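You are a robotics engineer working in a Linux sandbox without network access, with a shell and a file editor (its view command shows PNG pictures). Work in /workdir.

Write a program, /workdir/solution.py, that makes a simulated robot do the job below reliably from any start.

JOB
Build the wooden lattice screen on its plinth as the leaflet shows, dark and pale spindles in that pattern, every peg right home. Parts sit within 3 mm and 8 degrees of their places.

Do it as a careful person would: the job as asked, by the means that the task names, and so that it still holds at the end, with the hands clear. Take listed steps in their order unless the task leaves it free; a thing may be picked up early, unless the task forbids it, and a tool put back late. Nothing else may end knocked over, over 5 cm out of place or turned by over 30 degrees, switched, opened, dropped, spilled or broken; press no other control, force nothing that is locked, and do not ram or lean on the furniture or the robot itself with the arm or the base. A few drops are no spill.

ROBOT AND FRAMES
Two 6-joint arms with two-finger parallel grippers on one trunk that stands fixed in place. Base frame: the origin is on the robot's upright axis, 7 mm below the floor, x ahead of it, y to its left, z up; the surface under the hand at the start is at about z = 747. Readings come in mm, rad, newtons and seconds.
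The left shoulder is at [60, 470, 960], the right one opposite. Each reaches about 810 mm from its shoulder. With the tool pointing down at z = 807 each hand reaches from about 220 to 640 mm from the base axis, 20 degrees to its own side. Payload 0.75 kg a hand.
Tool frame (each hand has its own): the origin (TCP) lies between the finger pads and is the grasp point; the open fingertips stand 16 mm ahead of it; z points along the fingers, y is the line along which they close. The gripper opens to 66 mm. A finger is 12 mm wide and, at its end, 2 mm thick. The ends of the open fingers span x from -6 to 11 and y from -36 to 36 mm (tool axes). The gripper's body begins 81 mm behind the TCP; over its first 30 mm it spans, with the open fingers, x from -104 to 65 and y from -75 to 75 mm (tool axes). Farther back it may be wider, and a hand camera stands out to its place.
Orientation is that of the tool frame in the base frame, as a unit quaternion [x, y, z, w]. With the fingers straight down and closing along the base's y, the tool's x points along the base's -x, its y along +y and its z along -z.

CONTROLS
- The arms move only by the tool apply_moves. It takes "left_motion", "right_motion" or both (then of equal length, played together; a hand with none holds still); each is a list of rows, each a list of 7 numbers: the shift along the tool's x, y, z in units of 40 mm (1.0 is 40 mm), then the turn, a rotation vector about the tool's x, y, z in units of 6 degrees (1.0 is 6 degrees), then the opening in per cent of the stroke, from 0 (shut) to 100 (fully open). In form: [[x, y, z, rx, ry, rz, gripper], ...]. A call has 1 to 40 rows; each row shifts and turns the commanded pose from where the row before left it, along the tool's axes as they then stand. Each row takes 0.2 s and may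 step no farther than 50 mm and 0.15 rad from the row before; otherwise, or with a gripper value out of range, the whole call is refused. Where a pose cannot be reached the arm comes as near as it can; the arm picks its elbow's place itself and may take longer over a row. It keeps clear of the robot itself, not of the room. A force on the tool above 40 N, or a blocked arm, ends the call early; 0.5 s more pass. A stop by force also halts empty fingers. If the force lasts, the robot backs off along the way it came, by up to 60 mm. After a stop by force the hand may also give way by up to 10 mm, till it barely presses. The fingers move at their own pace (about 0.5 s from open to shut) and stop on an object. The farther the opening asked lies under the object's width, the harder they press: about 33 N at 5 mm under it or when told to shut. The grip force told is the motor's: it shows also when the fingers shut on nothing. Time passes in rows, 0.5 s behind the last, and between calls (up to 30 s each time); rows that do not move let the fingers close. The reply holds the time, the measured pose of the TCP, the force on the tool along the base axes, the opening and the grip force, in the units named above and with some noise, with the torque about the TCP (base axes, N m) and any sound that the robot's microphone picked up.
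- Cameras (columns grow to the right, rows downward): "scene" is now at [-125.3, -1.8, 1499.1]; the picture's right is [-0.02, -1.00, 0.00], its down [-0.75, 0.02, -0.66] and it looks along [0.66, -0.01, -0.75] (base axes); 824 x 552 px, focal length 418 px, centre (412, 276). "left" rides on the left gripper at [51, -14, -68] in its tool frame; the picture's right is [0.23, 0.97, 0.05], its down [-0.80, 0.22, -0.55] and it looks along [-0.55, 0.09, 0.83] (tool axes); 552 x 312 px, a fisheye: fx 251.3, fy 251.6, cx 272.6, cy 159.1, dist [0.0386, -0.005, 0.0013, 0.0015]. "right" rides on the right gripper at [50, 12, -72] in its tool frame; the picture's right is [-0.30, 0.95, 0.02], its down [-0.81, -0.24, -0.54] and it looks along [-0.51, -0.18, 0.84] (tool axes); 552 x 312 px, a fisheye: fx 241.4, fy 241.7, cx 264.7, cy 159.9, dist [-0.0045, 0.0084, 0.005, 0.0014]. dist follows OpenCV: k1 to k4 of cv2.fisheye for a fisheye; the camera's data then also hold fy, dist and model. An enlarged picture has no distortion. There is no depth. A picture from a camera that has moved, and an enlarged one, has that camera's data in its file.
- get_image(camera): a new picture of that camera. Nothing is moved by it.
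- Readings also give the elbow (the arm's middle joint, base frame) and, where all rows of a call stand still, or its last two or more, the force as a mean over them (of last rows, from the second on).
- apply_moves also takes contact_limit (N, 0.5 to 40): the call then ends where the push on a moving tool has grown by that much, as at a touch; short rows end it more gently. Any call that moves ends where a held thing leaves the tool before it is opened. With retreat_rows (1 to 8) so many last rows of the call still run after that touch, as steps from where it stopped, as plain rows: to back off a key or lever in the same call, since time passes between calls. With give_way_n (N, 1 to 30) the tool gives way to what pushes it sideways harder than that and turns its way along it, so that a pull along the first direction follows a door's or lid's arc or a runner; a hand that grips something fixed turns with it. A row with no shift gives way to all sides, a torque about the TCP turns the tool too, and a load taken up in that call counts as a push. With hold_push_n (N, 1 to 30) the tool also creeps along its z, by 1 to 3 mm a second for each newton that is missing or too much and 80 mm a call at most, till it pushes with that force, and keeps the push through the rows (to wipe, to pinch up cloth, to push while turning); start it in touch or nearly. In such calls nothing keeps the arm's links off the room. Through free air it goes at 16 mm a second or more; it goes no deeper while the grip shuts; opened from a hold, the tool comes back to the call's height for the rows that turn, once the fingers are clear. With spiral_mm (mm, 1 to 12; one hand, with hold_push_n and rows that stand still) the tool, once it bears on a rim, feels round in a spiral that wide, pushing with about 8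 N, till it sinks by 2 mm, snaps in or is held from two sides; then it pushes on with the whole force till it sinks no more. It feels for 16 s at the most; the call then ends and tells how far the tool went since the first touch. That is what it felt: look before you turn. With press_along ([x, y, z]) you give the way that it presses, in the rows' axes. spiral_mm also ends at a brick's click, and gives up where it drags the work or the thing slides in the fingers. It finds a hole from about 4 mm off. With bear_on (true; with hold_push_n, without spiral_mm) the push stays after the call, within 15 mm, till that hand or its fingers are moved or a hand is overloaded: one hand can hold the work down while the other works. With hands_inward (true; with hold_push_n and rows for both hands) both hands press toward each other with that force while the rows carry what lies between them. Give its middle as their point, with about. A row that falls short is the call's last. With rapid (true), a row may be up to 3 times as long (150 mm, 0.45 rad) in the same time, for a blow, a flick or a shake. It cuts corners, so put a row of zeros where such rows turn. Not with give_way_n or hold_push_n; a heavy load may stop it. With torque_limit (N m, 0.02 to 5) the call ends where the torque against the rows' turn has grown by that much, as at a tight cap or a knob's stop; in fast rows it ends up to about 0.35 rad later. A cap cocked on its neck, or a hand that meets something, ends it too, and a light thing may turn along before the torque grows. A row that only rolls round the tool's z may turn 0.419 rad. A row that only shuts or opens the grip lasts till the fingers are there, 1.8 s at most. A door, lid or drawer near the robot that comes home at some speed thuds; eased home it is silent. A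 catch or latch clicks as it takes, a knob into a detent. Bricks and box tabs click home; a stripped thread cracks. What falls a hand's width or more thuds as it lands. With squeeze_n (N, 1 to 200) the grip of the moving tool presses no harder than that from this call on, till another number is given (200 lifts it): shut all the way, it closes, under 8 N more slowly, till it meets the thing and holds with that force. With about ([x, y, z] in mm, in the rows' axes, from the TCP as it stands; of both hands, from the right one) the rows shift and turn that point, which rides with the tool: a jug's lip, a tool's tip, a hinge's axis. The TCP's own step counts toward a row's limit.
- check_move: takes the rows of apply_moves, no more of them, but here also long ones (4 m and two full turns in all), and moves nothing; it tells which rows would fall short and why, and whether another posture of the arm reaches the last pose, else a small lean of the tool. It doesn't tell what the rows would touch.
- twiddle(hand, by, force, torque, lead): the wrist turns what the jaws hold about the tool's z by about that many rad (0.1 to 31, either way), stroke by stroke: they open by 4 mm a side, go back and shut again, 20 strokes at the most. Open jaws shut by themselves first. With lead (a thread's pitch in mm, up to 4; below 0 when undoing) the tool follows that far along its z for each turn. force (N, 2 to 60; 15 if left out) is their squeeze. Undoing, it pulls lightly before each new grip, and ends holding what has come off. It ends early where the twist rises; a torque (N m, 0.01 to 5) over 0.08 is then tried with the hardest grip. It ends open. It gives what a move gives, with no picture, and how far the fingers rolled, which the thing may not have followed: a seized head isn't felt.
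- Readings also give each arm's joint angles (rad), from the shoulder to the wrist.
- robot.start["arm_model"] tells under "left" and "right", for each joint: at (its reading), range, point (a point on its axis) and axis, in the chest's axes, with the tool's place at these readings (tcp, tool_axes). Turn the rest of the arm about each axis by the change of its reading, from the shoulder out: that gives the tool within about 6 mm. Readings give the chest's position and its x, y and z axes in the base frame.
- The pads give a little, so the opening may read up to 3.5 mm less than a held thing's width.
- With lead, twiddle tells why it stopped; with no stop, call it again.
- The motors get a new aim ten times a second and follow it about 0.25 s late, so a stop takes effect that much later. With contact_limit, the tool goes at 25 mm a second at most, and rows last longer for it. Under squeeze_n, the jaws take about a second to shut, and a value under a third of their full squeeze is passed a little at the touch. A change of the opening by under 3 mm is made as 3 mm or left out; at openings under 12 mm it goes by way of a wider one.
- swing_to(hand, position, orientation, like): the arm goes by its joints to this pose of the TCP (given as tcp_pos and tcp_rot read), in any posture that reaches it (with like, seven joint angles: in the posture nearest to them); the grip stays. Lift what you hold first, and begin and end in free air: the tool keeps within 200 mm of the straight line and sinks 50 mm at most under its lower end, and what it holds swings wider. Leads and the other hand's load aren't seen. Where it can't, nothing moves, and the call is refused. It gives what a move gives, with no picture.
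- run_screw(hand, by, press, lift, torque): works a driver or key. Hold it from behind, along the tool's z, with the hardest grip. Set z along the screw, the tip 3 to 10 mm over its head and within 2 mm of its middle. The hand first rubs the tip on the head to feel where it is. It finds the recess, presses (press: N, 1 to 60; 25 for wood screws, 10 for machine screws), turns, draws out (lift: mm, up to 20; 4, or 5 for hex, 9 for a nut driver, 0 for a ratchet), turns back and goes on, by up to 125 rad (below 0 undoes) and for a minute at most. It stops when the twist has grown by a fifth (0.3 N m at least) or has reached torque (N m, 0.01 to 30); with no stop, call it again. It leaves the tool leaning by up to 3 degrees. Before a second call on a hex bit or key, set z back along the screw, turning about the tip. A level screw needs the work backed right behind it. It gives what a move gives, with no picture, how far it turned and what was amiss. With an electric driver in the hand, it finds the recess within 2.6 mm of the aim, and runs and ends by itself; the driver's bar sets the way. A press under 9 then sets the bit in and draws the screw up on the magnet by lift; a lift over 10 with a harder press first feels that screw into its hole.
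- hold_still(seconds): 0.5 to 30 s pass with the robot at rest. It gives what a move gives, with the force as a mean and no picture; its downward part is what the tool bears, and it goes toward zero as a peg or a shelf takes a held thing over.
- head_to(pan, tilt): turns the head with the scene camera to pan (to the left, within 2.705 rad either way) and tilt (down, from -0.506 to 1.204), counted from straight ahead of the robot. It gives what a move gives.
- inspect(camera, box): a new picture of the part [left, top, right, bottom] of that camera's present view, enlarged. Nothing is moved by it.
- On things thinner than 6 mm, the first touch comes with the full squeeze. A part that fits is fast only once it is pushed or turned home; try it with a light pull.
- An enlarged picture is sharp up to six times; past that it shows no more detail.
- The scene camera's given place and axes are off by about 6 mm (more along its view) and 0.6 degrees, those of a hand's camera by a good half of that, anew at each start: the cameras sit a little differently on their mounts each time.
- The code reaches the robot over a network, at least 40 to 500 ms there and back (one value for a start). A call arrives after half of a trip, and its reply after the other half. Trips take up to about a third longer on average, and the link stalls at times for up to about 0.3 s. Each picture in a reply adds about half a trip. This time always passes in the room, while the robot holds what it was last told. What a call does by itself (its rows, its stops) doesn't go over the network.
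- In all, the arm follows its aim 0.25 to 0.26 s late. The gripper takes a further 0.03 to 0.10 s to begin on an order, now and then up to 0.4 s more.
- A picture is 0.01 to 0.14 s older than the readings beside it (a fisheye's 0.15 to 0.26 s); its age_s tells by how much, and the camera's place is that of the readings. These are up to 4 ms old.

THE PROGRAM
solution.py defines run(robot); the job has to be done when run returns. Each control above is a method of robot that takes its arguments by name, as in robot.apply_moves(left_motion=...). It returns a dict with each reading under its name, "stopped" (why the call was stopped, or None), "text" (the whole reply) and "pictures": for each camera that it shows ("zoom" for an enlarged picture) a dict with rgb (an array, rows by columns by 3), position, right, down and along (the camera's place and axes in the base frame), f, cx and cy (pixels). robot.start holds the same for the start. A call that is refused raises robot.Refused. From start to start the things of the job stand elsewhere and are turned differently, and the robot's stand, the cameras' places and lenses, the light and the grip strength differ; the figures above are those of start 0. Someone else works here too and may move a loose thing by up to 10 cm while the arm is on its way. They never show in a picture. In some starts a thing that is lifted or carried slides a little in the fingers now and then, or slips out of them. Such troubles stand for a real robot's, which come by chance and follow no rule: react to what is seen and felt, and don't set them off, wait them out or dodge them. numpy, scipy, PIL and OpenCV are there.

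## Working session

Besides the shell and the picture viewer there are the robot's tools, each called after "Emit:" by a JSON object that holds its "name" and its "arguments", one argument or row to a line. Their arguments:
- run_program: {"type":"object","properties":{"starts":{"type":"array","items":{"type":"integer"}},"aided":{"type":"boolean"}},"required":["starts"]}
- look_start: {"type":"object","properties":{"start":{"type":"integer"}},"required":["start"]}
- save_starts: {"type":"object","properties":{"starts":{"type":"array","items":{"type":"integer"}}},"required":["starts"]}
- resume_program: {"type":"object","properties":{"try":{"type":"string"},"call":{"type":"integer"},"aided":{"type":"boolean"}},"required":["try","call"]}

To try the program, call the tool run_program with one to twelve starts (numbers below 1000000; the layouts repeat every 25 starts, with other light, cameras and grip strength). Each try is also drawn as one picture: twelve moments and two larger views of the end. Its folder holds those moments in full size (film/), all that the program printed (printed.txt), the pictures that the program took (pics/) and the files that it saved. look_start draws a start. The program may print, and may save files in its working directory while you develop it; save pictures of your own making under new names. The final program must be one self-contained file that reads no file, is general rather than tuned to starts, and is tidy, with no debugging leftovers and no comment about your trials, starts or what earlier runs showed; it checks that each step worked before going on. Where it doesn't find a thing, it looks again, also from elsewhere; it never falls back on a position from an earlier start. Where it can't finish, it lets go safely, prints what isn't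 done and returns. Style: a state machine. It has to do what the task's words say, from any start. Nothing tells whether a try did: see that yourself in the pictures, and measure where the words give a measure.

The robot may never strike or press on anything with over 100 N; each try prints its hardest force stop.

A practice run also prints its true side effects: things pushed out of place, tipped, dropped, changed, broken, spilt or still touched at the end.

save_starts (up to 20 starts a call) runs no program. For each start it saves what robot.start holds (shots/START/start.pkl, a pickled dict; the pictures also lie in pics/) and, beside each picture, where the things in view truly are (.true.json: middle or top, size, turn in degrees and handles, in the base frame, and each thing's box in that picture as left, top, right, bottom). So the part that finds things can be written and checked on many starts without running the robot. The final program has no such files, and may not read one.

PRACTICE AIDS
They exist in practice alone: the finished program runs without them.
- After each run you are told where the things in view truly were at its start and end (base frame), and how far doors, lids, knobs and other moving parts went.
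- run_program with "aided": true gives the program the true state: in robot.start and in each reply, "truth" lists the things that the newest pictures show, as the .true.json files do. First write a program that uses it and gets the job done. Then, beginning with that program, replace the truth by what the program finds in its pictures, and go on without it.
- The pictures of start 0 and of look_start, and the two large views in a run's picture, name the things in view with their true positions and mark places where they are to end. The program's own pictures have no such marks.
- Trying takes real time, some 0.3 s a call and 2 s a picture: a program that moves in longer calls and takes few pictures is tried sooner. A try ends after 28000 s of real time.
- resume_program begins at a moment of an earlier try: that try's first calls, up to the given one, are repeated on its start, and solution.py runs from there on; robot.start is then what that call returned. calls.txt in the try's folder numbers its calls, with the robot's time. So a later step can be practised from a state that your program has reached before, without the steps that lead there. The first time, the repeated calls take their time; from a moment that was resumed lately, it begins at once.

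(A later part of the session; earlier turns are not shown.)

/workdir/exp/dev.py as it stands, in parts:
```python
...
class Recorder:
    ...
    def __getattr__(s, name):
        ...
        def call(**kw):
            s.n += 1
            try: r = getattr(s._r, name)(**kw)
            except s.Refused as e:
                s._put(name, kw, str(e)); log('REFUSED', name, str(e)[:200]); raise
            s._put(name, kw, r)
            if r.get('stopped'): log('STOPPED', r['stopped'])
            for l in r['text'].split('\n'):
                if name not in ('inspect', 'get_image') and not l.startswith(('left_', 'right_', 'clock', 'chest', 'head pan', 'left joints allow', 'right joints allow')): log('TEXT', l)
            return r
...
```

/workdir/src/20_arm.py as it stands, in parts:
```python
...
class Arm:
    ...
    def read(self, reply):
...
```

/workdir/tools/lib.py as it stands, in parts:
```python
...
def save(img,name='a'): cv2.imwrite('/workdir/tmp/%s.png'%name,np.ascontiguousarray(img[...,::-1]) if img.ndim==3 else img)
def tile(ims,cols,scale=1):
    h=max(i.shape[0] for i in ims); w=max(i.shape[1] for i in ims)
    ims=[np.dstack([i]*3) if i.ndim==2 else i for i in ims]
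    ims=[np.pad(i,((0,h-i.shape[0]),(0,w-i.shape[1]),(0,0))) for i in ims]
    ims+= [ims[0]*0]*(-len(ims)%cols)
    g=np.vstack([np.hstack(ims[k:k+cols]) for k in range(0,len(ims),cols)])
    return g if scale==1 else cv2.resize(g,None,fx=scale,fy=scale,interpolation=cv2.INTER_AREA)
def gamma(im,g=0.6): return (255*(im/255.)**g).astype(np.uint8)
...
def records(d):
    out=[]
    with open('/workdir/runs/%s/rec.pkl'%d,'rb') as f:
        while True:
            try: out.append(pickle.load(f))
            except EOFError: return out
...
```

```bash
cd /workdir; for d in runs/017*; do echo == $d; grep -v "trim \|gauge\|route\|brought\|trimmed\|shut\|at part" $d/out.txt | sed 's/np.float64//g' | awk '{print substr($0,1,150)}' | head -90; done
```

```text
== runs/017_start0
[41 45s] located 8 of 8
[41 45s] z 757.848561853888 [ 0.36  0.34 -0.49 -3.15  1.5   2.8 ] [ 2.04  0.02 -0.24 -3.22 -1.38  1.31]
[41 45s] stile 0.9130126 0.6874155716561754
[41 45s] stile 0.8951351 0.6951201100020957
[41 45s] stile 0.68595177 0.3122517877586145
[41 45s] stile 0.6273806 0.32490894149745686
[41 45s] stile 0.6149372 0.3301690415484498
[41 45s] stile 0.5636572 0.3108543706867433
[41 45s] stile 0.5415438 0.2905227196334169
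[41 45s] stile 0.52512276 0.32287385507945976
[73 94s] located 18 of 18
[73 94s] z 757.5511192075332 [ 0.68  0.29 -0.72 -3.09  1.67  3.31] [ 1.66  0.34 -0.59 -3.22 -1.3   0.82]
[73 94s] located 18 of 18
[73 94s] z 757.2145088604102 [ 0.67  0.31 -0.74 -3.08  1.67  3.31] [ 1.66  0.38 -0.6  -3.24 -1.33  0.8 ]
[74 94s] leaflet [0.08 0.08 0.1  0.1  0.11 0.11 0.2  0.2  0.23 0.23 0.23 0.24]
[80 94s] plinth 0.5303408069097049 0.9435717805087209 [493.03 -58.08 756.48] 757.2145088604102
[80 94s] stile 0.9137114 0.7706862217897369
[80 94s] stile 0.89631426 0.7822070787167046
[80 94s] missing {'spindle': 1}
[80 94s] JOB 1 spindle dark right cost 0.8 0.8 ((0, 0, 0), 33, 0) from [ 556.26 -246.84  784.45] to [468.12  11.18 798.  ]  [ 0.24  0.72  1.51  0.76  
[86 139s]   refit [(169, 0.77), (167, 0.71)] [-0.02 -0.04 -0.18 -0.07  0.1  -0.  ] err [-0.34 -0.59  0.77]
[107 160s]   inserted [-0.35 -0.11  0.21 -0.09  0.06  0.21]
[112 165s]   check [(164, 0.79), (21, 0.54)] [ 0.04 -0.01 -0.04  0.35  0.16 -0.04]
[112 165s] JOB 2 spindle dark right cost 0.8 0.8 ((0, 0, 0), 24, 0) from [ 388.28 -275.51  784.57] to [ 517.58 -127.41  798.  ]  [ 0.71  0.34  2.19 -0
[118 170s]   refit [(161, 0.77), (10, 0.72)] [-0.06  0.12  0.01 -0.08  0.06  0.  ] err [-1.3  -0.24  0.01]
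[138 190s]   inserted [-0.15  0.08  7.55  3.74  3.02  7.33]
[157 206s]   inserted [-0.55 -0.52  2.09  2.87  2.24  1.91]
[162 211s]   check [(156, 0.73), (96, 0.64)] [-0.38 -0.45  0.3  -0.24 -0.41  0.3 ]
[162 211s] JOB 3 spindle pale right cost 0.9 0.9 ((0, 0, 0), 24, 0) from [ 606.91 -386.17  784.64] to [484.12 -35.04 798.  ]  [ 0.02  0.76  1.36  0.48
[168 217s]   refit [(161, 0.73), (187, 0.77)] [ 0.83 -0.43 -0.68 -0.13  0.32 -0.  ] err [-0.14 -0.63  1.37]
[187 236s]   inserted [0.38 0.55 7.57 2.78 4.53 7.38]
[201 248s]   inserted [-0.76 -1.07  1.58  0.68  1.45  1.5 ]
[206 253s]   check [(162, 0.77), (60, 0.85)] [-0.17 -0.33  0.16  0.12 -0.18  0.16]
[206 253s] JOB 4 spindle pale right cost 1.6 1.6 ((0, 0, 0), 46, 0) from [ 445.97 -398.87  784.32] to [500.56 -81.48 798.  ]  [-0.12  0.41  2.36 -1.29
[212 261s]   refit [(181, 0.74), (154, 0.76)] [-0.01  0.07 -0.04  0.06  0.32 -0.  ] err [-1.64  0.76  0.92]
[219 271s] REFUSED swing_to it found no way there; nothing moved
[235 292s]   inserted [-0.06 -0.22  0.15 -1.   -0.26  0.14]
[240 296s]   check [(170, 0.79)] [-0.24 -0.21  0.61 -0.9  -0.26  0.6 ]
[240 296s] JOB 5 bar None left cost 3.0 3.0 (((-26.0), 0, 11), 36, 0) from [ 321.53 -164.53  766.76] to [492.39 -58.2  826.3 ]  [ 1.11  0.98  1.07  0.
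[246 304s]   refit [(165, 0.79), (154, 0.81)] [ 0.    0.02 -0.13  0.05 -0.26  0.03] err [ 0.91 -0.52  1.69]
[272 328s]   inserted [-0.23  0.3   0.07 -0.4   0.24  0.41]
[277 333s]   check [(166, 0.76), (219, 0.78)] [-0.64  0.21  0.06 -0.65  0.21  0.64]
[277 333s] JOB 6 spindle pale left cost 0.7 0.7 ((0, 0, 0), 33, 0) from [481.35 259.46 784.57] to [467.63  10.78 854.61]  [ 0.23  0.6   1.75  0.81  0.
[283 339s]   refit [(173, 0.74), (169, 0.36)] [ 1.12  0.02  1.89 -0.87  0.32 -0.  ] err [ 0.  0. -0.]
[304 359s]   inserted [0.36 0.1  0.46 0.07 0.45 0.46]
[309 364s]   check [(164, 0.64), (108, 0.76)] [-0.16  0.13  0.05 -0.23 -0.05  0.05]
[309 364s] JOB 7 spindle pale left cost 0.5 3.2 ((0, 0, 0), 12, 0) from [396.65 389.61 784.49] to [316.28 133.97 784.58] VIA [ 0.19  0.26  2.27  0.19 
[315 375s]   refit [(139, 0.31), (149, 0.6)] [ 0.59  0.24 -0.16 -0.76  2.45  0.01] err [ 0. -0.  0.]
[325 387s]   held 0.7509553739740509 [-1.03 -0.77  1.98 -0.61 -2.14 -0.  ]
[333 397s]   check [(133, 0.7), (72, 0.87)] [ 1.28 -2.37  0.51  1.1  -2.44  0.51]
[333 397s] JOB 7 spindle pale right cost 0.7 0.7 ((0, 0, 0), 33, 0) from [317.47 131.57 785.08] to [ 517.11 -128.1   854.61]  [ 1.16  0.91  1.12  0.03
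[340 406s]   refit [(167, 0.77)] [ 0.29 -0.69  0.27  0.31 -0.24  0.  ] err [ 1.3   0.14 -1.22]
[361 427s]   inserted [ 0.34 -0.21  0.52  0.17 -0.36  0.52]
[366 431s]   check [(164, 0.73), (107, 0.77)] [ 0.53 -0.09  0.01  0.5  -0.16  0.01]
[366 431s] JOB 8 spindle dark right cost 0.9 0.9 ((0, 0, 0), 33, 0) from [ 481.98 -258.76  784.48] to [484.15 -35.58 854.61]  [ 0.68  0.81  1.33 -0.53
[372 438s]   refit [(169, 0.77), (116, 0.74)] [-0.3   0.15  0.43 -0.01 -0.06  0.  ] err [-0.41 -0.22  0.6 ]
[394 462s]   inserted [ 0.2   0.17  0.62 -0.06  0.35  0.62]
[399 466s]   check [(162, 0.79), (82, 0.78)] [ 0.24  0.42 -0.2   0.19  0.35 -0.2 ]
[399 466s] JOB 9 spindle dark left cost 4.0 4.0 ((0, 0, 0), -45, 0) from [275.34 271.79 784.66] to [500.45 -81.8  854.61]  [ 1.02  0.63  1.84 -0.38  1
[406 475s]   refit [(120, 0.71), (74, 0.74)] [ 0.13  0.29 -0.38 -0.26 -0.05 -0.  ] err [-0.96 -0.37  0.22]
[429 501s]   inserted [ 0.46 -1.    7.71  0.39 -0.31  7.71]
[446 515s]   inserted [-0.44 -0.23  0.41 -0.42 -0.33  0.41]
[451 520s]   check [(118, 0.65), (113, 0.73)] [-0.69 -0.02  0.83 -0.85 -0.22  0.83]
[451 520s] JOB 10 bar None left cost 3.7 3.7 (((-26.0), 0, 11), 36, 0) from [370.17 -27.63 766.73] to [492.39 -58.99 882.92]  [ 0.9   0.7   1.65  0.91
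[457 527s]   refit [(170, 0.79), (186, 0.81)] [-0.03  0.04  0.    0.2  -0.39  0.1 ] err [-0.13  0.63  0.21]
[478 548s]   inserted [ 0.24 -0.56  2.2   0.97 -0.31  1.37]
[483 552s]   check [(167, 0.74), (221, 0.8)] [-0.6  -0.17  0.93 -0.54 -0.15  0.73]
[483 552s] JOB 11 spindle dark left cost 1.0 1.0 ((0, 0, 0), 33, 0) from [482.68 382.   789.23] to [467.72  10.44 911.23]  [-0.05  0.5   1.92  0.86  0
[489 558s]   refit [(173, 0.73), (183, 0.79)] [ 0.03  0.03 -0.27 -0.34  0.37 -0.  ] err [-2.04  0.99 -1.23]
[511 580s]   inserted [-0.4   0.53  0.8  -0.28  0.26  0.79]
[516 585s]   check [(164, 0.63), (112, 0.67)] [-0.77  0.19  0.44 -1.68  0.37  0.43]
[516 585s] SEARCH
[516 585s] real 1261 s, cpu 87 s
== runs/017_start5
[43 47s] located 8 of 8
[43 47s] z 757.0383202502277 [-0.48 -0.06  0.3   1.65 -0.2   3.37] [-0.4  -0.25  0.01  1.98 -0.38 -0.94]
[43 47s] stile 0.9066004 0.7509941564095973
[43 47s] stile 0.89873123 0.7227554233707306
[43 47s] stile 0.6399113 0.3519031554325609
[43 47s] stile 0.63775575 0.36606099594333746
[43 47s] stile 0.6355486 0.3382861958522241
[43 47s] stile 0.6114331 0.3624863773615974
[43 47s] stile 0.583602 0.3155778935909793
[43 47s] stile 0.5627371 0.35832869113291377
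[75 96s] located 18 of 18
[75 96s] z 755.7912788022077 [-0.72 -0.18  0.48  1.6  -0.3   3.11] [-0.57 -0.23  0.58  1.91 -0.95 -1.1 ]
[75 96s] located 18 of 18
[75 96s] z 755.7325432128935 [-0.71 -0.2   0.51  1.6  -0.34  3.09] [-0.58 -0.22  0.55  1.9  -0.92 -1.08]
[76 96s] leaflet [0.08 0.08 0.09 0.1  0.1  0.1  0.19 0.19 0.22 0.23 0.23 0.23]
[82 96s] plinth 0.7911066695105546 0.9849238820260471 [491.36  24.12 755.46] 755.7325432128935
[82 96s] stile 0.90690285 0.829802324973644
[82 96s] stile 0.89886963 0.7478238643506058
[82 96s] missing {}
[82 96s] JOB 1 spindle dark left cost 0.9 0.9 ((0, 0, 0), 12, 0) from [447.2  367.33 792.28] to [472.64  98.63 798.8 ]  [ 0.23  0.35  2.06  0.11  0.53
[87 123s]   refit [(141, 0.72), (165, 0.81)] [-0.07 -0.01 -0.08 -0.19  0.27 -0.  ] err [ 0.43 -0.27  0.09]
[111 146s]   inserted [ 1.15 -0.56  8.14  6.31 -5.96  7.65]
[126 159s]   inserted [ 1.36 -1.15  7.57  1.42 -0.88  7.57]
[140 170s]   inserted [-0.13  0.44  0.94  0.16  0.35  0.94]
[145 174s]   check [(154, 0.71), (131, 0.68)] [ 0.06  0.44 -0.08  0.25  0.36 -0.08]
[145 174s] JOB 2 spindle dark right cost 0.9 0.9 ((0, 0, 0), 24, 0) from [ 557.05 -329.24  792.18] to [510.07 -50.55 798.8 ]  [ 0.33  0.56  1.72 -0.29
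[152 183s]   refit [(156, 0.78), (180, 0.81)] [-0.2   0.1   0.22 -0.02  0.12 -0.  ] err [0.83 0.67 0.59]
[172 202s]   inserted [-0.23  0.15  1.55 -0.24  0.18  1.55]
[177 207s]   check [(154, 0.71), (117, 0.6)] [ 0.11  0.45  0.4  -0.33  0.06  0.4 ]
[177 207s] JOB 3 spindle pale left cost 0.9 0.9 ((0, 0, 0), 24, 0) from [400.26 413.03 784.17] to [485.38  49.13 798.8 ]  [ 0.39  0.29  2.29 -0.81  0.
[183 215s]   refit [(161, 0.75), (71, 0.74)] [-0.11 -0.19  0.31 -0.05  0.29 -0.  ] err [ 1.67 -0.07 -0.15]
[205 237s]   inserted [ 1.17 -0.78  7.45  2.94 -4.12  7.32]
[218 248s]   inserted [-0.31 -0.52  2.31 -0.49 -0.05  2.31]
[223 252s]   check [(164, 0.77), (117, 0.78)] [ 0.   -0.28  0.14 -0.22 -0.18  0.14]
[223 252s] JOB 4 spindle pale right cost 1.3 1.3 ((0, 0, 0), 46, 0) from [ 439.5  -407.47  784.19] to [498.03  -0.67 798.8 ]  [-0.05  0.37  2.48 -0.81
[229 262s]   refit [(202, 0.7), (131, 0.53)] [-0.76  0.41  0.34 -0.46  0.43  0.  ] err [ 0.06 -0.08  0.37]
[259 293s]   inserted [3.4  4.97 8.98 2.15 4.04 8.96]
[275 305s]   inserted [-0.75 -0.18  0.31 -0.82 -0.21  0.31]
[280 310s]   check [(178, 0.79)] [-0.62 -0.56  0.18 -0.95 -0.56  0.18]
[280 310s] JOB 5 bar None left cost 1.9 1.9 (((-26.0), 0, 11), 30, 0) from [364.77 -12.92 765.52] to [492.16  24.32 828.35]  [ 0.87  0.71  1.58  0.68 
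[286 318s]   refit [(144, 0.85), (193, 0.83)] [-0.17  0.05  0.18  0.09 -0.24  0.06] err [-0.66 -0.   -0.11]
[313 343s]   inserted [-0.15 -1.26  4.12  2.42 -0.63  3.22]
[330 356s]   inserted [ 1.64 -1.36  2.23  1.58 -1.37  1.28]
[335 361s]   check [(144, 0.78), (239, 0.79)] [-0.65  0.34  0.7  -0.85  0.29  0.36]
[335 361s] JOB 6 spindle pale left cost 0.8 0.8 ((0, 0, 0), 33, 0) from [519.43 286.25 784.32] to [473.46  98.22 857.89]  [ 0.6   0.84  1.27 -0.57  1.
[341 368s]   refit [(181, 0.7), (119, 0.76)] [ 0.55  0.3  -0.54 -0.38  0.26 -0.  ] err [ 1.22  0.11 -0.28]
[369 396s]   inserted [ 0.44  0.56  0.14 -0.06  0.84  0.14]
[374 400s]   check [(172, 0.72), (131, 0.75)] [ 0.43  0.59 -0.12  0.36  0.61 -0.12]
[374 400s] JOB 7 spindle pale left cost 1.3 1.3 ((0, 0, 0), 46, 0) from [379.67 327.25 789.22] to [510.47 -50.77 857.89]  [-0.    0.39  2.37 -1.7  -0.
[381 410s]   refit [(181, 0.72), (169, 0.74)] [-1.51 -0.18 -0.01 -0.06  0.09 -0.  ] err [ 1.46  0.66 -0.41]
[388 419s] REFUSED swing_to it found no way there; nothing moved
[407 443s]   inserted [-0.72 -0.25  0.36 -0.5  -0.43  0.36]
[412 448s]   check [(187, 0.76)] [-0.41  0.    0.13 -0.66  0.17  0.13]
[412 448s] JOB 8 spindle dark right cost 1.6 1.6 ((0, 0, 0), 40, 0) from [ 427.93 -249.72  784.22] to [485.7   48.59 857.89]  [ 0.36  0.9   1.21  0.38
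[419 458s]   refit [(185, 0.72), (169, 0.71)] [ 0.27 -0.08 -0.34  0.18  0.13 -0.  ] err [ 0.48 -0.54 -0.68]
[444 484s]   inserted [ 0.28 -0.05  0.    0.64  0.18  0.  ]
[449 489s]   check [(161, 0.79), (46, 0.71)] [ 0.58  0.14 -0.41  0.7   0.1  -0.41]
[449 489s] JOB 9 spindle dark right cost 2.5 2.5 ((0, 0, 0), 70, 0) from [ 540.34 -228.5   765.74] to [498.57  -0.94 857.89]  [0.33 0.87 1.21 0.39 1.0
[455 495s]   refit [(186, 0.76), (211, 0.75)] [ 0.03  0.13 -0.08  0.06  0.02  0.06] err [1.07 0.25 0.16]
[462 504s] REFUSED swing_to it found no way there; nothing moved
[477 524s]   inserted [-0.12 -0.16  0.81 -0.19 -0.11  0.81]
[482 528s]   check [(170, 0.79)] [-0.33 -0.51 -0.19  0.06 -0.5  -0.19]
[482 528s] JOB 10 bar None left cost 2.2 2.2 (((-26.0), 0, 11), 30, 0) from [315.15   6.18 765.55] to [492.09  23.8  887.44]  [ 0.94  0.6   1.82  0.8 
[488 537s]   refit [(142, 0.86), (178, 0.84)] [-0.02  0.02  0.04  0.05 -0.19  0.04] err [-0.63  0.21 -0.01]
[509 557s]   inserted [ 0.81 -0.66  3.45  1.34 -0.53  2.36]
[514 562s]   check [(154, 0.79), (240, 0.79)] [ 0.94  0.01 -0.44 -0.05 -0.24 -0.16]
[514 562s] JOB 11 spindle dark left cost 2.1 2.1 ((0, 0, 0), 70, 0) from [287.12 277.28 765.6 ] to [473.45  98.22 916.99]  [0.54 0.42 2.12 0.3  0.88 0
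[520 568s]   refit [(188, 0.74), (200, 0.76)] [ 0.01  0.2  -0.11  0.   -0.01  0.11] err [ 1.    0.02 -0.38]
[528 577s] REFUSED swing_to it found no way there; nothing moved
[547 597s]   inserted [ 1.06 -0.45  0.36  1.12 -0.52  0.36]
[552 602s]   check [(169, 0.82), (26, 0.84)] [ 0.16  0.17 -0.19  1.13 -0.52 -0.21]
[552 602s] JOB 12 spindle dark right cost 5.5 5.5 ((0, 0, 0), 85, 0) from [ 605.21 -185.85  766.07] to [510.33 -51.05 916.99]  [0.44 0.98 0.96 0.13 0.
[558 618s]   refit [(201, 0.77), (187, 0.79)] [ 0.32 -0.19 -0.26 -0.19 -0.11 -0.05] err [0.69 0.25 0.24]
[568 629s] REFUSED swing_to it found no way there; nothing moved
[581 646s]   inserted [-0.51 -0.42  0.3  -0.43 -0.44  0.3 ]
[586 652s]   check [(144, 0.79), (26, 0.56)] [-0.41 -0.58 -0.03 -0.11 -0.56 -0.03]
[586 652s] JOB 13 spindle pale left cost 1.8 1.8 ((0, 0, 0), 52, 0) from [341.14 405.01 765.74] to [485.44  48.2  916.99]  [ 0.56  0.55  2.04 -0.52  1
[592 660s]   refit [(188, 0.83), (195, 0.79)] [-0.05  0.01 -0.03  0.14  0.03 -0.03] err [ 0.74 -0.43 -0.44]
[614 684s]   inserted [-0.05 -0.58  1.19  0.39 -0.71  1.2 ]
[619 688s]   check [(115, 0.71), (160, 0.72)] [ 0.3  -0.36  0.05 -0.1  -0.28  0.05]
[619 688s] JOB 14 spindle pale right cost 5.0 5.0 ((0, 0, 0), 85, 0) from [ 487.98 -288.91  781.65] to [498.1   -1.42 916.99]  [0.39 0.62 1.59 0.   0.
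[626 705s]   refit [(201, 0.78), (211, 0.75)] [-1.05  0.18  0.09  0.83  0.15 -0.3 ] err [1.21 0.42 0.35]
[634 715s] REFUSED swing_to it found no way there; nothing moved
[650 737s]   inserted [ 0.2   0.12  0.21 -0.76  0.39  0.2 ]
[655 742s]   check [(140, 0.8), (27, 0.78)] [-0.47 -0.33 -0.05 -0.53 -0.04 -0.05]
[655 742s] JOB 15 stile None left cost 1.0 1.0 ((0, 0, 142), 35, 0) from [524.08 384.35 859.34] to [462.33 147.77 865.77]  [-0.07  0.38  1.64  0.68  1
[661 751s]   refit [(87, 0.76), (135, 0.78)] [-1.72 -0.05  0.31 -0.03 -0.02  0.14] err [-0.29 -0.29 -0.02]
[688 777s]   inserted [-2.05  7.33 11.69 -3.45  4.18 11.66]
[711 798s]   inserted [-1.63  8.45  8.97 -1.48  4.5   8.93]
[731 815s]   inserted [-2.24  0.96 11.16 -0.58 -3.05 11.11]
== runs/017_start7
[41 48s] located 8 of 8
[41 48s] z 741.3042344786327 [-0.65  0.12 -0.22  1.2   0.45  0.62] [-0.13 -0.23  0.12  1.   -1.47 -2.91]
[41 48s] stile 0.87372476 0.7181028441780842
[41 48s] stile 0.8685525 0.7316072765198394
[41 48s] stile 0.60078275 0.29515975497572816
[41 48s] stile 0.5970691 0.28198842622550696
[41 48s] stile 0.58133626 0.30442838883758466
[41 48s] stile 0.52846164 0.3145315269642802
[41 48s] stile 0.5080195 0.3163574370020826
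[41 48s] stile 0.5025709 0.3254591502451716
[75 100s] located 18 of 18
[75 100s] z 740.3891376747825 [-0.57 -0.29  0.23  1.19  0.24  0.61] [ 0.01 -0.59  0.75  1.03 -1.86 -2.66]
[75 100s] located 18 of 18
[75 100s] z 740.5178347145816 [-0.57 -0.34  0.27  1.19  0.22  0.61] [ 0.   -0.57  0.71  1.03 -1.84 -2.66]
[76 100s] leaflet [0.09 0.09 0.11 0.11 0.11 0.11 0.19 0.19 0.22 0.23 0.23 0.23]
[82 100s] plinth 0.7492186450080303 0.9714220885276242 [486.36 -20.73 740.3 ] 740.5178347145816
[82 100s] stile 0.87433314 0.770444002746632
[82 100s] stile 0.8639149 0.757885211971661
[82 100s] missing {}
[82 100s] JOB 1 spindle dark left cost 0.9 0.9 ((0, 0, 0), 24, 0) from [535.12 415.48 758.72] to [511.92  50.6  783.04]  [ 0.23  0.59  1.83 -0.63  0.4
[87 142s]   refit [(161, 0.71), (100, 0.82)] [-0.1  -0.08 -0.02  0.06 -0.15  0.  ] err [ 1.35 -0.8  -1.25]
[111 167s]   inserted [-0.29  0.15  0.54  0.59 -1.53  0.51]
[116 172s]   check [(156, 0.73), (113, 0.65)] [-0.22 -0.25  0.41 -0.57 -0.47  0.41]
[116 172s] JOB 2 spindle dark right cost 0.7 0.7 ((0, 0, 0), 12, 0) from [ 424.64 -413.09  768.73] to [460.93 -91.95 783.04]  [ 0.21  0.36  2.18 -0.24
[122 181s]   refit [(135, 0.74), (174, 0.75)] [ 0.3  -0.2  -0.49  0.37  0.16  0.  ] err [ 1.26  0.57 -0.51]
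[142 202s]   inserted [ 0.1  -0.07  0.19 -0.01 -0.15  0.19]
[147 207s]   check [(139, 0.73), (136, 0.66)] [-0.12  0.08  0.72 -0.34  0.1   0.72]
[147 207s] JOB 3 spindle pale right cost 0.8 0.8 ((0, 0, 0), 40, 0) from [ 371.29 -412.33  768.98] to [495.11   2.7  783.04]  [ 0.5   0.32  2.62  1.07
[153 214s]   refit [(175, 0.73), (47, 0.72)] [-0.23  0.25  0.12 -0.12 -0.5  -0.  ] err [ 1.74  2.58 -0.61]
[161 227s] REFUSED swing_to it found no way there; nothing moved
[175 248s]   inserted [-0.61  0.03  0.01 -0.52 -0.21  0.01]
[180 254s]   check [(172, 0.74), (38, 0.85)] [-1.29  0.01  0.86 -1.51 -0.11  0.86]
[180 254s] JOB 4 spindle pale right cost 1.0 1.0 ((0, 0, 0), 24, 0) from [ 427.97 -300.14  776.55] to [478.21 -44.88 783.04]  [ 0.6   0.4   2.13 -0.83
[186 260s]   refit [(156, 0.7), (12, 0.57)] [-0.95  0.4   1.1   0.39  0.26  0.  ] err [0.58 0.98 0.05]
[209 284s]   inserted [-0.09  0.39  1.66 -0.18  0.18  1.66]
[214 289s]   check [(156, 0.78), (112, 0.79)] [-0.44  0.46  0.46 -0.35  0.55  0.46]
[214 289s] JOB 5 bar None right cost 1.8 1.8 (((-26.0), 0, 11), 22, 0) from [383.57   5.49 750.19] to [486.56 -21.07 812.18]  [ 0.87  0.78  1.46  0.37
[220 294s]   refit [(143, 0.81), (204, 0.76)] [ 0.47  0.08 -0.09 -0.18 -0.37 -0.05] err [0.17 0.5  0.02]
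[244 318s]   inserted [-0.38 -0.99  0.37  0.03 -1.14  0.38]
[249 324s]   check [(151, 0.83), (231, 0.78)] [-0.08  0.11  0.42 -0.31  0.19  0.14]
[249 324s] JOB 6 spindle pale left cost 0.7 0.7 ((0, 0, 0), 33, 0) from [324.11 334.52 768.4 ] to [512.13  50.11 841.33]  [ 0.18  0.25  2.62 -1.29 -0.
[256 333s]   refit [(175, 0.55), (147, 0.68)] [-0.78 -0.45  0.57  0.09  0.04 -0.  ] err [2.32 0.74 0.91]
[263 345s] REFUSED swing_to it found no way there; nothing moved
[277 364s]   inserted [ 0.05  0.59  1.47  0.3  -0.06  1.47]
[282 369s]   check [(168, 0.67), (87, 0.77)] [0.09 0.19 0.09 0.16 0.4  0.09]
[282 369s] JOB 7 spindle pale left cost 1.0 1.0 ((0, 0, 0), 52, 0) from [479.5  402.15 768.89] to [460.95 -92.29 841.33]  [ 0.4   0.53  2.34  0.85 -0.
[288 376s]   refit [(201, 0.73), (15, 0.25)] [-0.96  4.12  1.34 -0.09  0.29  0.  ] err [-0.  0. -0.]
[295 386s] REFUSED swing_to it found no way there; nothing moved
[310 407s]   inserted [ 0.32 -0.66  1.9   0.12 -0.33  1.89]
[315 412s]   check [(185, 0.74)] [-0.21 -0.21  0.53 -0.67  0.03  0.53]
[315 412s] JOB 8 spindle dark left cost 1.1 1.1 ((0, 0, 0), 46, 0) from [433.87 270.64 776.45] to [495.29   2.49 841.33]  [ 0.73  0.46  2.29  1.11 -0.
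[321 420s]   refit [(176, 0.77), (11, 0.36)] [-0.65  4.66  0.66  0.38  0.08  0.  ] err [-0.  0.  0.]
[329 430s] REFUSED swing_to it found no way there; nothing moved
[344 451s]   inserted [ 0.61 -0.9   2.4   0.47 -0.11  2.39]
[349 456s]   check [(163, 0.65), (33, 0.64)] [ 0.19 -0.38 -0.18 -0.17 -0.38 -0.18]
[349 456s] JOB 9 spindle dark left cost 1.3 1.3 ((0, 0, 0), 52, 0) from [550.57 269.95 776.54] to [478.23 -45.27 841.33]  [ 0.55  0.64  1.95  1.01 -0.
[355 465s]   refit [(174, 0.8), (18, 0.91)] [-0.54  0.5  -0.02 -0.33 -0.05 -0.  ] err [ 0.3  -3.53 -1.42]
[362 474s] REFUSED swing_to it found no way there; nothing moved
[384 502s]   inserted [-0.3  -0.29  1.6   0.2  -0.52  1.6 ]
[389 507s]   check [(190, 0.75)] [-0.34 -0.51 -0.16  0.3  -0.63 -0.16]
[389 507s] SEARCH
[389 507s] real 1068 s, cpu 74 s
```

View /workdir/runs/017_start5/film.png

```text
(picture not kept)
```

```bash
cd /workdir && grep -v "trim \|route" runs/017_start5/out.txt | sed 's/np.float64//g' | awk '/JOB 15/{p=1} p{print substr($0,1,230)}' | head -48; cat > tools/fits.py <<'EOF'
import sys,cv2,numpy as np
d=sys.argv[1]; ims=[cv2.imread('/workdir/runs/%s/fits/%04d.jpg'%(d,int(n))) for n in sys.argv[2:]]
w=max(i.shape[1] for i in ims); ims=[np.pad(i,((0,0),(0,w-i.shape[1]),(0,0))) for i in ims]
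if len(ims)>2:
    ims+=[ims[0]*0]*(len(ims)%2); g=np.vstack([np.hstack(ims[k:k+2]) for k in range(0,len(ims),2)]); g=cv2.resize(g,None,fx=.65,fy=.65,interpolation=cv2.INTER_AREA)
else: g=np.vstack(ims)
cv2.imwrite('/workdir/tmp/a.png',g)
EOF
ls runs/017_start5/fits | tail -40 | tr '\n' ' '; python3 tools/fits.py 017_start5 675 688 || true
```

```text
[655 742s] JOB 15 stile None left cost 1.0 1.0 ((0, 0, 142), 35, 0) from [524.08 384.35 859.34] to [462.33 147.77 865.77]  [-0.07  0.38  1.64  0.68  1.11 -1.71] [ 0.51  0.35  1.67  0.64  0.79 -1.21]
[661 751s]   refit [(87, 0.76), (135, 0.78)] [-1.72 -0.05  0.31 -0.03 -0.02  0.14] err [-0.29 -0.29 -0.02]
[664 756s]   at part [ 0.44 -0.76 -0.95 -0.21 -0.28  0.06]
[665 757s]   shut 23.0 23.63817316862513
[670 761s]   gauge [(1141, 0.68), (34, 0.71), (116, 0.8), (70, 0.71)] shift [-0.44  0.03  0.12] err [ 0.04  0.12  0.42 -0.03 -0.02 -0.11] part [ 0.19  0.27  0.94  0.49 -0.18 -0.26]
[671 763s]   brought [-2.57 10.69 18.82] now [-1.83 10.87 18.64 -0.91 10.27 18.64]
[674 764s]   gauge [(1139, 0.67), (87, 0.65), (122, 0.84), (70, 0.75)] shift [ 0.01 -0.01 -0.01] err [ 0.12  0.68  0.4  -0.04  0.06 -0.15] part [-0.16 -0.    0.46  0.04 -0.05 -0.  ]
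[676 766s]   trimmed [-0.19 -0.11 -0.93 -0.01 -0.01  0.34]
[676 766s]   brought [-2.1   8.75 15.32] now [-1.92  8.86 16.24 -1.88  8.82 16.24]
[684 774s]   trimmed [ 0.94 -1.38  1.67  0.04  0.11  0.47]
[684 774s]   brought [ 0.    0.   14.82] now [-0.94  1.38 13.15 -1.31  1.51 13.15]
[685 776s]   brought [0. 0. 0.] now [ 3.54 -6.36 10.96  0.5  -3.03 10.91]
[688 777s]   gauge [(1112, 0.53), (84, 0.36), (80, 0.83), (70, 0.79)] shift [ 4.43 -8.7  -0.99] err [ 0.01  0.86  0.91 -0.1  -0.02  0.03] part [-0.44  0.23  0.    0.14  2.01  0.07]
[688 777s]   inserted [-2.05  7.33 11.69 -3.45  4.18 11.66]
[692 780s]   gauge [(1112, 0.51), (93, 0.46), (88, 0.85), (70, 0.79)] shift [-2.94  1.64  0.21] err [ 0.82  1.37 -0.83 -0.03  0.19  0.03] part [-0.46  0.04  0.12  0.   -0.07  0.11]
[693 782s]   brought [-2.43 10.73 18.82] now [-1.23  8.78 19.71 -2.94  8.99 19.7 ]
[696 784s]   gauge [(1165, 0.59), (22, 0.84), (121, 0.82), (70, 0.81)] shift [-2.43  6.95  1.  ] err [-0.84  1.2   0.96 -0.03  0.08 -0.12] part [ 0.27 -0.3   0.09 -0.12  0.03 -0.18]
[703 790s]   trimmed [ 0.35 -0.12  0.47 -0.19 -0.05 -0.  ]
[703 790s]   brought [-2.14  8.74 15.32] now [-2.49  8.86 14.85 -2.3   8.2  14.85]
[707 794s]   trimmed [-0.51  0.1  -0.28  0.29  0.19 -0.4 ]
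[707 794s]   brought [ 0.    0.   14.82] now [ 0.51 -0.1  15.09 -0.13  0.91 15.09]
[708 796s]   brought [0. 0. 0.] now [ 3.76 -7.71 10.59  1.73 -2.68 10.51]
[711 798s]   gauge [(1106, 0.43), (76, 0.55), (89, 0.84), (68, 0.76)] shift [ 5.38 -9.02  0.59] err [ 1.42  1.6  -0.95  0.08 -0.14  0.04] part [-0.26 -0.33 -0.3   0.33  2.63  0.11]
[711 798s]   inserted [-1.63  8.45  8.97 -1.48  4.5   8.93]
[715 801s]   gauge [(1109, 0.45), (34, 0.82), (96, 0.85), (68, 0.65)] shift [-3.65  1.71  0.09] err [-0.18  0.69 -0.24  0.07 -0.06 -0.02] part [-0.28  0.02 -0.94  0.13  0.04  0.42]
[716 802s]   brought [-2.74 10.65 18.82] now [-2.24  9.32 18.29 -3.12  8.6  18.28]
[719 804s]   gauge [(1122, 0.47), (25, 0.83), (100, 0.83), (67, 0.64)] shift [-0.66  3.37 -0.31] err [-0.39  0.23  0.88 -0.06 -0.05 -0.03] part [ 0.57  0.25  0.4  -0.02  0.24  0.01]
[722 807s]   trimmed [ 0.25 -0.19  0.78 -0.18 -0.21  0.02]
[722 807s]   brought [-2.19  8.73 15.32] now [-2.44  8.92 14.54 -1.73  8.29 14.54]
[727 812s]   trimmed [-0.33  0.6   0.21  0.4   0.23 -0.12]
[727 812s]   brought [ 0.    0.   14.82] now [ 0.33 -0.6  14.61 -0.48  0.77 14.6 ]
[728 813s]   brought [0. 0. 0.] now [ 3.85 -7.75 11.78  2.21 -2.26 11.7 ]
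[731 815s]   gauge [(1095, 0.47), (42, 0.38), (96, 0.8), (70, 0.72)] shift [ 4.51 -1.3  -0.32] err [ 0.73  0.59  0.24 -0.06 -0.12  0.14] part [-0.25 -0.14  0.1   0.4   2.93  0.09]
[731 815s]   inserted [-2.24  0.96 11.16 -0.58 -3.05 11.11]
[735 818s]   gauge [(1094, 0.47), (31, 0.58), (96, 0.82), (69, 0.75)] shift [-4.7   2.36  0.38] err [-0.14  0.55  0.67 -0.06  0.02 -0.04] part [-0.42 -0.01 -0.15  0.22 -0.29  0.53]
[736 820s]   brought [-2.69 10.67 18.82] now [-2.61  9.96 18.45 -2.19  8.9  18.45]
[739 821s]   gauge [(1121, 0.57), (22, 0.79), (120, 0.86), (70, 0.6)] shift [-1.95  2.09  0.21] err [-0.8   0.31  0.63 -0.02  0.03 -0.02] part [-0.4  -0.26 -0.55 -0.03  0.01 -0.09]
[740 822s]   trimmed [-0.04 -0.2   0.22 -0.08  0.21  0.4 ]
[740 822s]   brought [-2.23  8.72 15.32] now [-2.19  8.92 15.1  -2.92  8.65 15.09]
[742 825s]   trimmed [ 0.15 -0.21  0.21  0.25  0.11 -0.16]
[742 825s]   brought [ 0.    0.   14.82] now [-0.15  0.21 14.61 -0.52  1.07 14.61]
[743 827s]   brought [0. 0. 0.] now [ 2.55 -5.83  8.72  2.2  -1.84  8.68]
[746 828s]   gauge [(1093, 0.56), (31, 0.7), (89, 0.83), (69, 0.7)] shift [ 1.46 -0.   -0.3 ] err [-0.24  1.18  1.26 -0.05  0.04 -0.08] part [ 3.97 -0.5   3.59 -0.09  2.2   0.17]
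[746 828s]   inserted [-0.12  0.94  3.96  1.14 -2.39  3.92]
[751 833s]   check [(78, 0.8), (109, 0.8)] [-0.43  0.67  0.82 -0.47  1.29  0.82]
[751 833s] JOB 16 stile None right cost 1.2 1.2 ((0, 0, 105), 75, 0) from [ 421.83 -356.88  859.29] to [ 523.59 -101.51  865.77]  [ 0.8   0.35  2.51  1.18 -1.19 -0.27] [ 0.32  0.95  1.13  1.38  1.38 -2.05]
[757 842s]   refit [(68, 0.79), (74, 0.79)] [ 0.39 -0.25  1.09 -0.12 -0.4  -0.83] err [ 0.52  0.61 -0.04]
[760 846s]   at part [-0.13  0.51  0.24 -0.04  0.07  0.16]
0592.jpg 0604.jpg 0608.jpg 0614.jpg 0619.jpg 0626.jpg 0639.jpg 0643.jpg 0650.jpg 0655.jpg 0661.jpg 0670.jpg 0674.jpg 0688.jpg 0692.jpg 0696.jpg 0711.jpg 0715.jpg 0719.jpg 0731.jpg 0735.jpg 0739.jpg 0746.jpg 0751.jpg 0757.jpg 0770.jpg 0774.jpg 0788.jpg 0792.jpg 0796.jpg 0811.jpg 0815.jpg 0819.jpg 0836.jpg 0840.jpg 0844.jpg 0862.jpg 0866.jpg 0870.jpg 0889.jpg [ WARN:0@0.018] global loadsave.cpp:275 findDecoder imread_('/workdir/runs/017_start5/fits/0675.jpg'): can't open/read file: check file path/integrity
Traceback (most recent call last):
  File "/workdir/tools/fits.py", line 3, in <module>
    w=max(i.shape[1] for i in ims); ims=[np.pad(i,((0,0),(0,w-i.shape[1]),(0,0))) for i in ims]
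  File "/workdir/tools/fits.py", line 3, in <genexpr>
    w=max(i.shape[1] for i in ims); ims=[np.pad(i,((0,0),(0,w-i.shape[1]),(0,0))) for i in ims]
          ^^^^^^^
AttributeError: 'NoneType' object has no attribute 'shape'
```

```bash
cd /workdir && python3 tools/fits.py 017_start5 674 688
```

```text
(no output)
```

View /workdir/tmp/a.png

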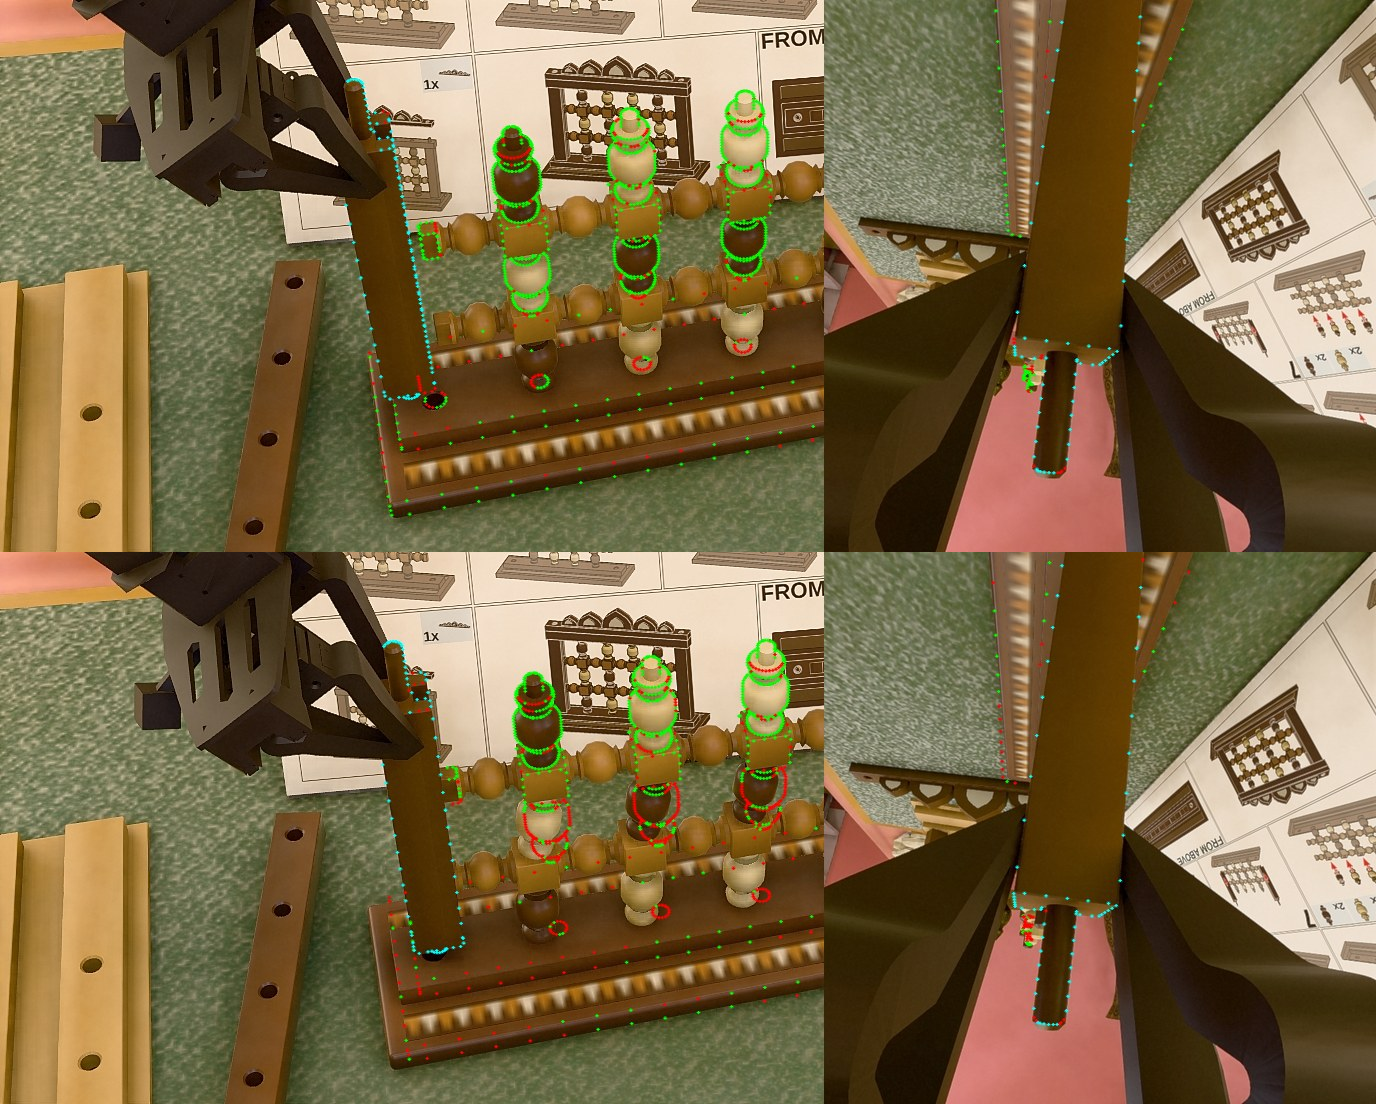

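```bash
cd /workdir && ls runs/017_start5/pics | tail -5; ls runs/017_start5/pics | wc -l; grep -n "inspect" runs/017_start5/calls.txt | awk -F: '$1>660 && $1<780' | cut -c1-120 | head -40; grep -v "trim \|route" runs/017_start5/out.txt | sed 's/np.float64//g' | awk '/JOB 16/{p=1} p{print substr($0,1,230)}' | head -14
```

```text
923_zoom.png
941_zoom.json
941_zoom.png
943_zoom.json
943_zoom.png
530
663:663 760.2 s inspect
665:665 761.5 s inspect
667:667 763.2 s inspect
669:669 764.5 s inspect
681:681 776.0 s inspect
683:683 777.3 s inspect
685:685 779.2 s inspect
687:687 780.5 s inspect
689:689 782.3 s inspect
691:691 783.7 s inspect
704:704 796.3 s inspect
706:706 797.6 s inspect
708:708 799.5 s inspect
710:710 800.8 s inspect
712:712 802.5 s inspect
714:714 803.9 s inspect
724:724 813.4 s inspect
726:726 814.7 s inspect
728:728 816.6 s inspect
730:730 818.0 s inspect
732:732 819.9 s inspect
734:734 821.2 s inspect
739:739 826.7 s inspect
741:741 828.1 s inspect
745:745 832.8 s inspect
746:746 832.9 s inspect
751:751 842.1 s inspect
752:752 842.3 s inspect
762:762 863.6 s inspect
764:764 865.0 s inspect
766:766 866.8 s inspect
768:768 868.2 s inspect
[751 833s] JOB 16 stile None right cost 1.2 1.2 ((0, 0, 105), 75, 0) from [ 421.83 -356.88  859.29] to [ 523.59 -101.51  865.77]  [ 0.8   0.35  2.51  1.18 -1.19 -0.27] [ 0.32  0.95  1.13  1.38  1.38 -2.05]
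[757 842s]   refit [(68, 0.79), (74, 0.79)] [ 0.39 -0.25  1.09 -0.12 -0.4  -0.83] err [ 0.52  0.61 -0.04]
[760 846s]   at part [-0.13  0.51  0.24 -0.04  0.07  0.16]
[761 848s]   shut 23.0 23.63817316862513
[764 852s] REFUSED swing_to it found no way there; nothing moved
[770 865s]   gauge [(1109, 0.52), (11, 0.76), (138, 0.81), (47, 0.75)] shift [-0.22  0.41  0.13] err [-0.6  -1.28 -0.46 -0.08 -0.04  0.11] part [-0.65 -0.09 -0.46  1.23  0.41  0.21]
[771 867s]   brought [  2.7  -10.66  18.82] now [  3.38 -12.23  15.25   3.46 -11.32  15.25]
[774 868s]   gauge [(1103, 0.52), (136, 0.77), (47, 0.8)] shift [0.09 0.02 0.05] err [-0.69 -0.94 -0.93 -0.01 -0.02 -0.02] part [ 0.27 -0.08 -0.18  0.03  0.14 -0.03]
[781 874s]   trimmed [ 0.23  0.17 -0.59 -0.02 -0.15  0.04]
[781 874s]   brought [ 2.21 -8.72 15.32] now [ 1.99 -8.89 15.91  2.51 -8.97 15.91]
[784 878s]   trimmed [-0.27  0.53  0.63  0.04 -0.1   0.08]
[784 878s]   brought [ 0.    0.   14.82] now [ 0.27 -0.53 14.19  0.63 -0.39 14.19]
[785 880s]   brought [0. 0. 0.] now [ 3.25  2.83 12.1   2.46 -0.48 12.07]
[788 881s]   gauge [(1086, 0.46), (130, 0.76), (45, 0.78)] shift [ 1.46  6.31 -0.03] err [-0.73 -0.78 -0.83 -0.04 -0.01 -0.01] part [ 0.42 -0.16  0.05 -0.1   1.03  0.14]
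```

```bash
cd /workdir && sed -n '640,670p' runs/017_start5/calls.txt | tr '\n' ';'; awk '{print $4}' runs/017_start5/calls.txt | sort | uniq -c; ls runs/017_start5/pics/*.png | sed 's/.*\///' | awk -F_ '$1>690 && $1<830' | tr '\n' ' '; python3 - <<'EOF'
exec(open('/workdir/tools/lib.py').read())
import collections
R=records('017_start5'); print(collections.Counter(r[1] for r in R))
EOF
du -sh runs; df -h /workdir | tail -1
```

```text
640 733.2 s apply_moves;641 734.0 s apply_moves;642 735.9 s apply_moves;643 736.0 s inspect;644 737.2 s hold_still;645 737.3 s inspect;646 738.7 s apply_moves;647 740.8 s apply_moves;648 741.9 s hold_still;649 742.0 s inspect;650 742.2 s inspect;651 746.6 s swing_to;652 748.7 s swing_to;653 750.0 s apply_moves;654 751.1 s hold_still;655 751.3 s inspect;656 751.5 s inspect;657 753.2 s apply_moves;658 754.1 s apply_moves;659 755.7 s apply_moves;660 756.8 s apply_moves;661 758.6 s apply_moves;662 760.0 s swing_to;663 760.2 s inspect;664 761.4 s hold_still;665 761.5 s inspect;666 763.1 s apply_moves;667 763.2 s inspect;668 764.4 s hold_still;669 764.5 s inspect;670 765.7 s apply_moves;    390 apply_moves
      1 get_image
      1 head_to
    134 hold_still
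    261 inspect
     97 swing_to
691_zoom.png 696_zoom.png 699_zoom.png 703_zoom.png 704_zoom.png 709_zoom.png 710_zoom.png 717_zoom.png 719_zoom.png 721_zoom.png 723_zoom.png 735_zoom.png 738_zoom.png 740_zoom.png 742_zoom.png 744_zoom.png 746_zoom.png 759_zoom.png 761_zoom.png 763_zoom.png 765_zoom.png 767_zoom.png 769_zoom.png 779_zoom.png 781_zoom.png 783_zoom.png 785_zoom.png 788_zoom.png 790_zoom.png 795_zoom.png 797_zoom.png 801_zoom.png 802_zoom.png 807_zoom.png 808_zoom.png 820_zoom.png 822_zoom.png 824_zoom.png 826_zoom.png Counter({'apply_moves': 390, 'inspect': 261, 'hold_still': 134, 'swing_to': 103, 'start': 1, 'head_to': 1, 'get_image': 1})
3.7G	runs
/dev/vda        252G  5.2G   76G   7% /
```

```bash
cd /workdir && sed -i "s/s._put(name, kw, str(e)); log('REFUSED'/s._put(name, kw, str(e)); s.n -= 1; log('REFUSED'/" exp/dev.py && cat >> tools/lib.py <<'EOF'
@functools.lru_cache(maxsize=None)
def _pics(d):
    fs=sorted(glob.glob('/workdir/runs/%s/pics/*_zoom.png'%d),key=lambda f:int(os.path.basename(f).split('_')[0]))
    return dict(zip([r[0] for r in records(d) if r[1]=='inspect' and isinstance(r[3],dict)],fs))
def pic(d,n): return np.ascontiguousarray(cv2.imread(_pics(d)[n])[...,::-1])
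EOF
python3 - <<'EOF'
exec(open('/workdir/tools/lib.py').read())
d='017_start5'
ims=[gamma(cv2.resize(pic(d,n)[150:470,330:530],None,fx=2.2,fy=2.2,interpolation=cv2.INTER_CUBIC),.55) for n in (672,686,751)]
ims+=[gamma(cv2.resize(pic(d,n)[150:470,300:500],None,fx=2.2,fy=2.2,interpolation=cv2.INTER_CUBIC),.55) for n in (768,772,786)]
save(tile(ims,3,0.9))
EOF
```

```text
(no output)
```

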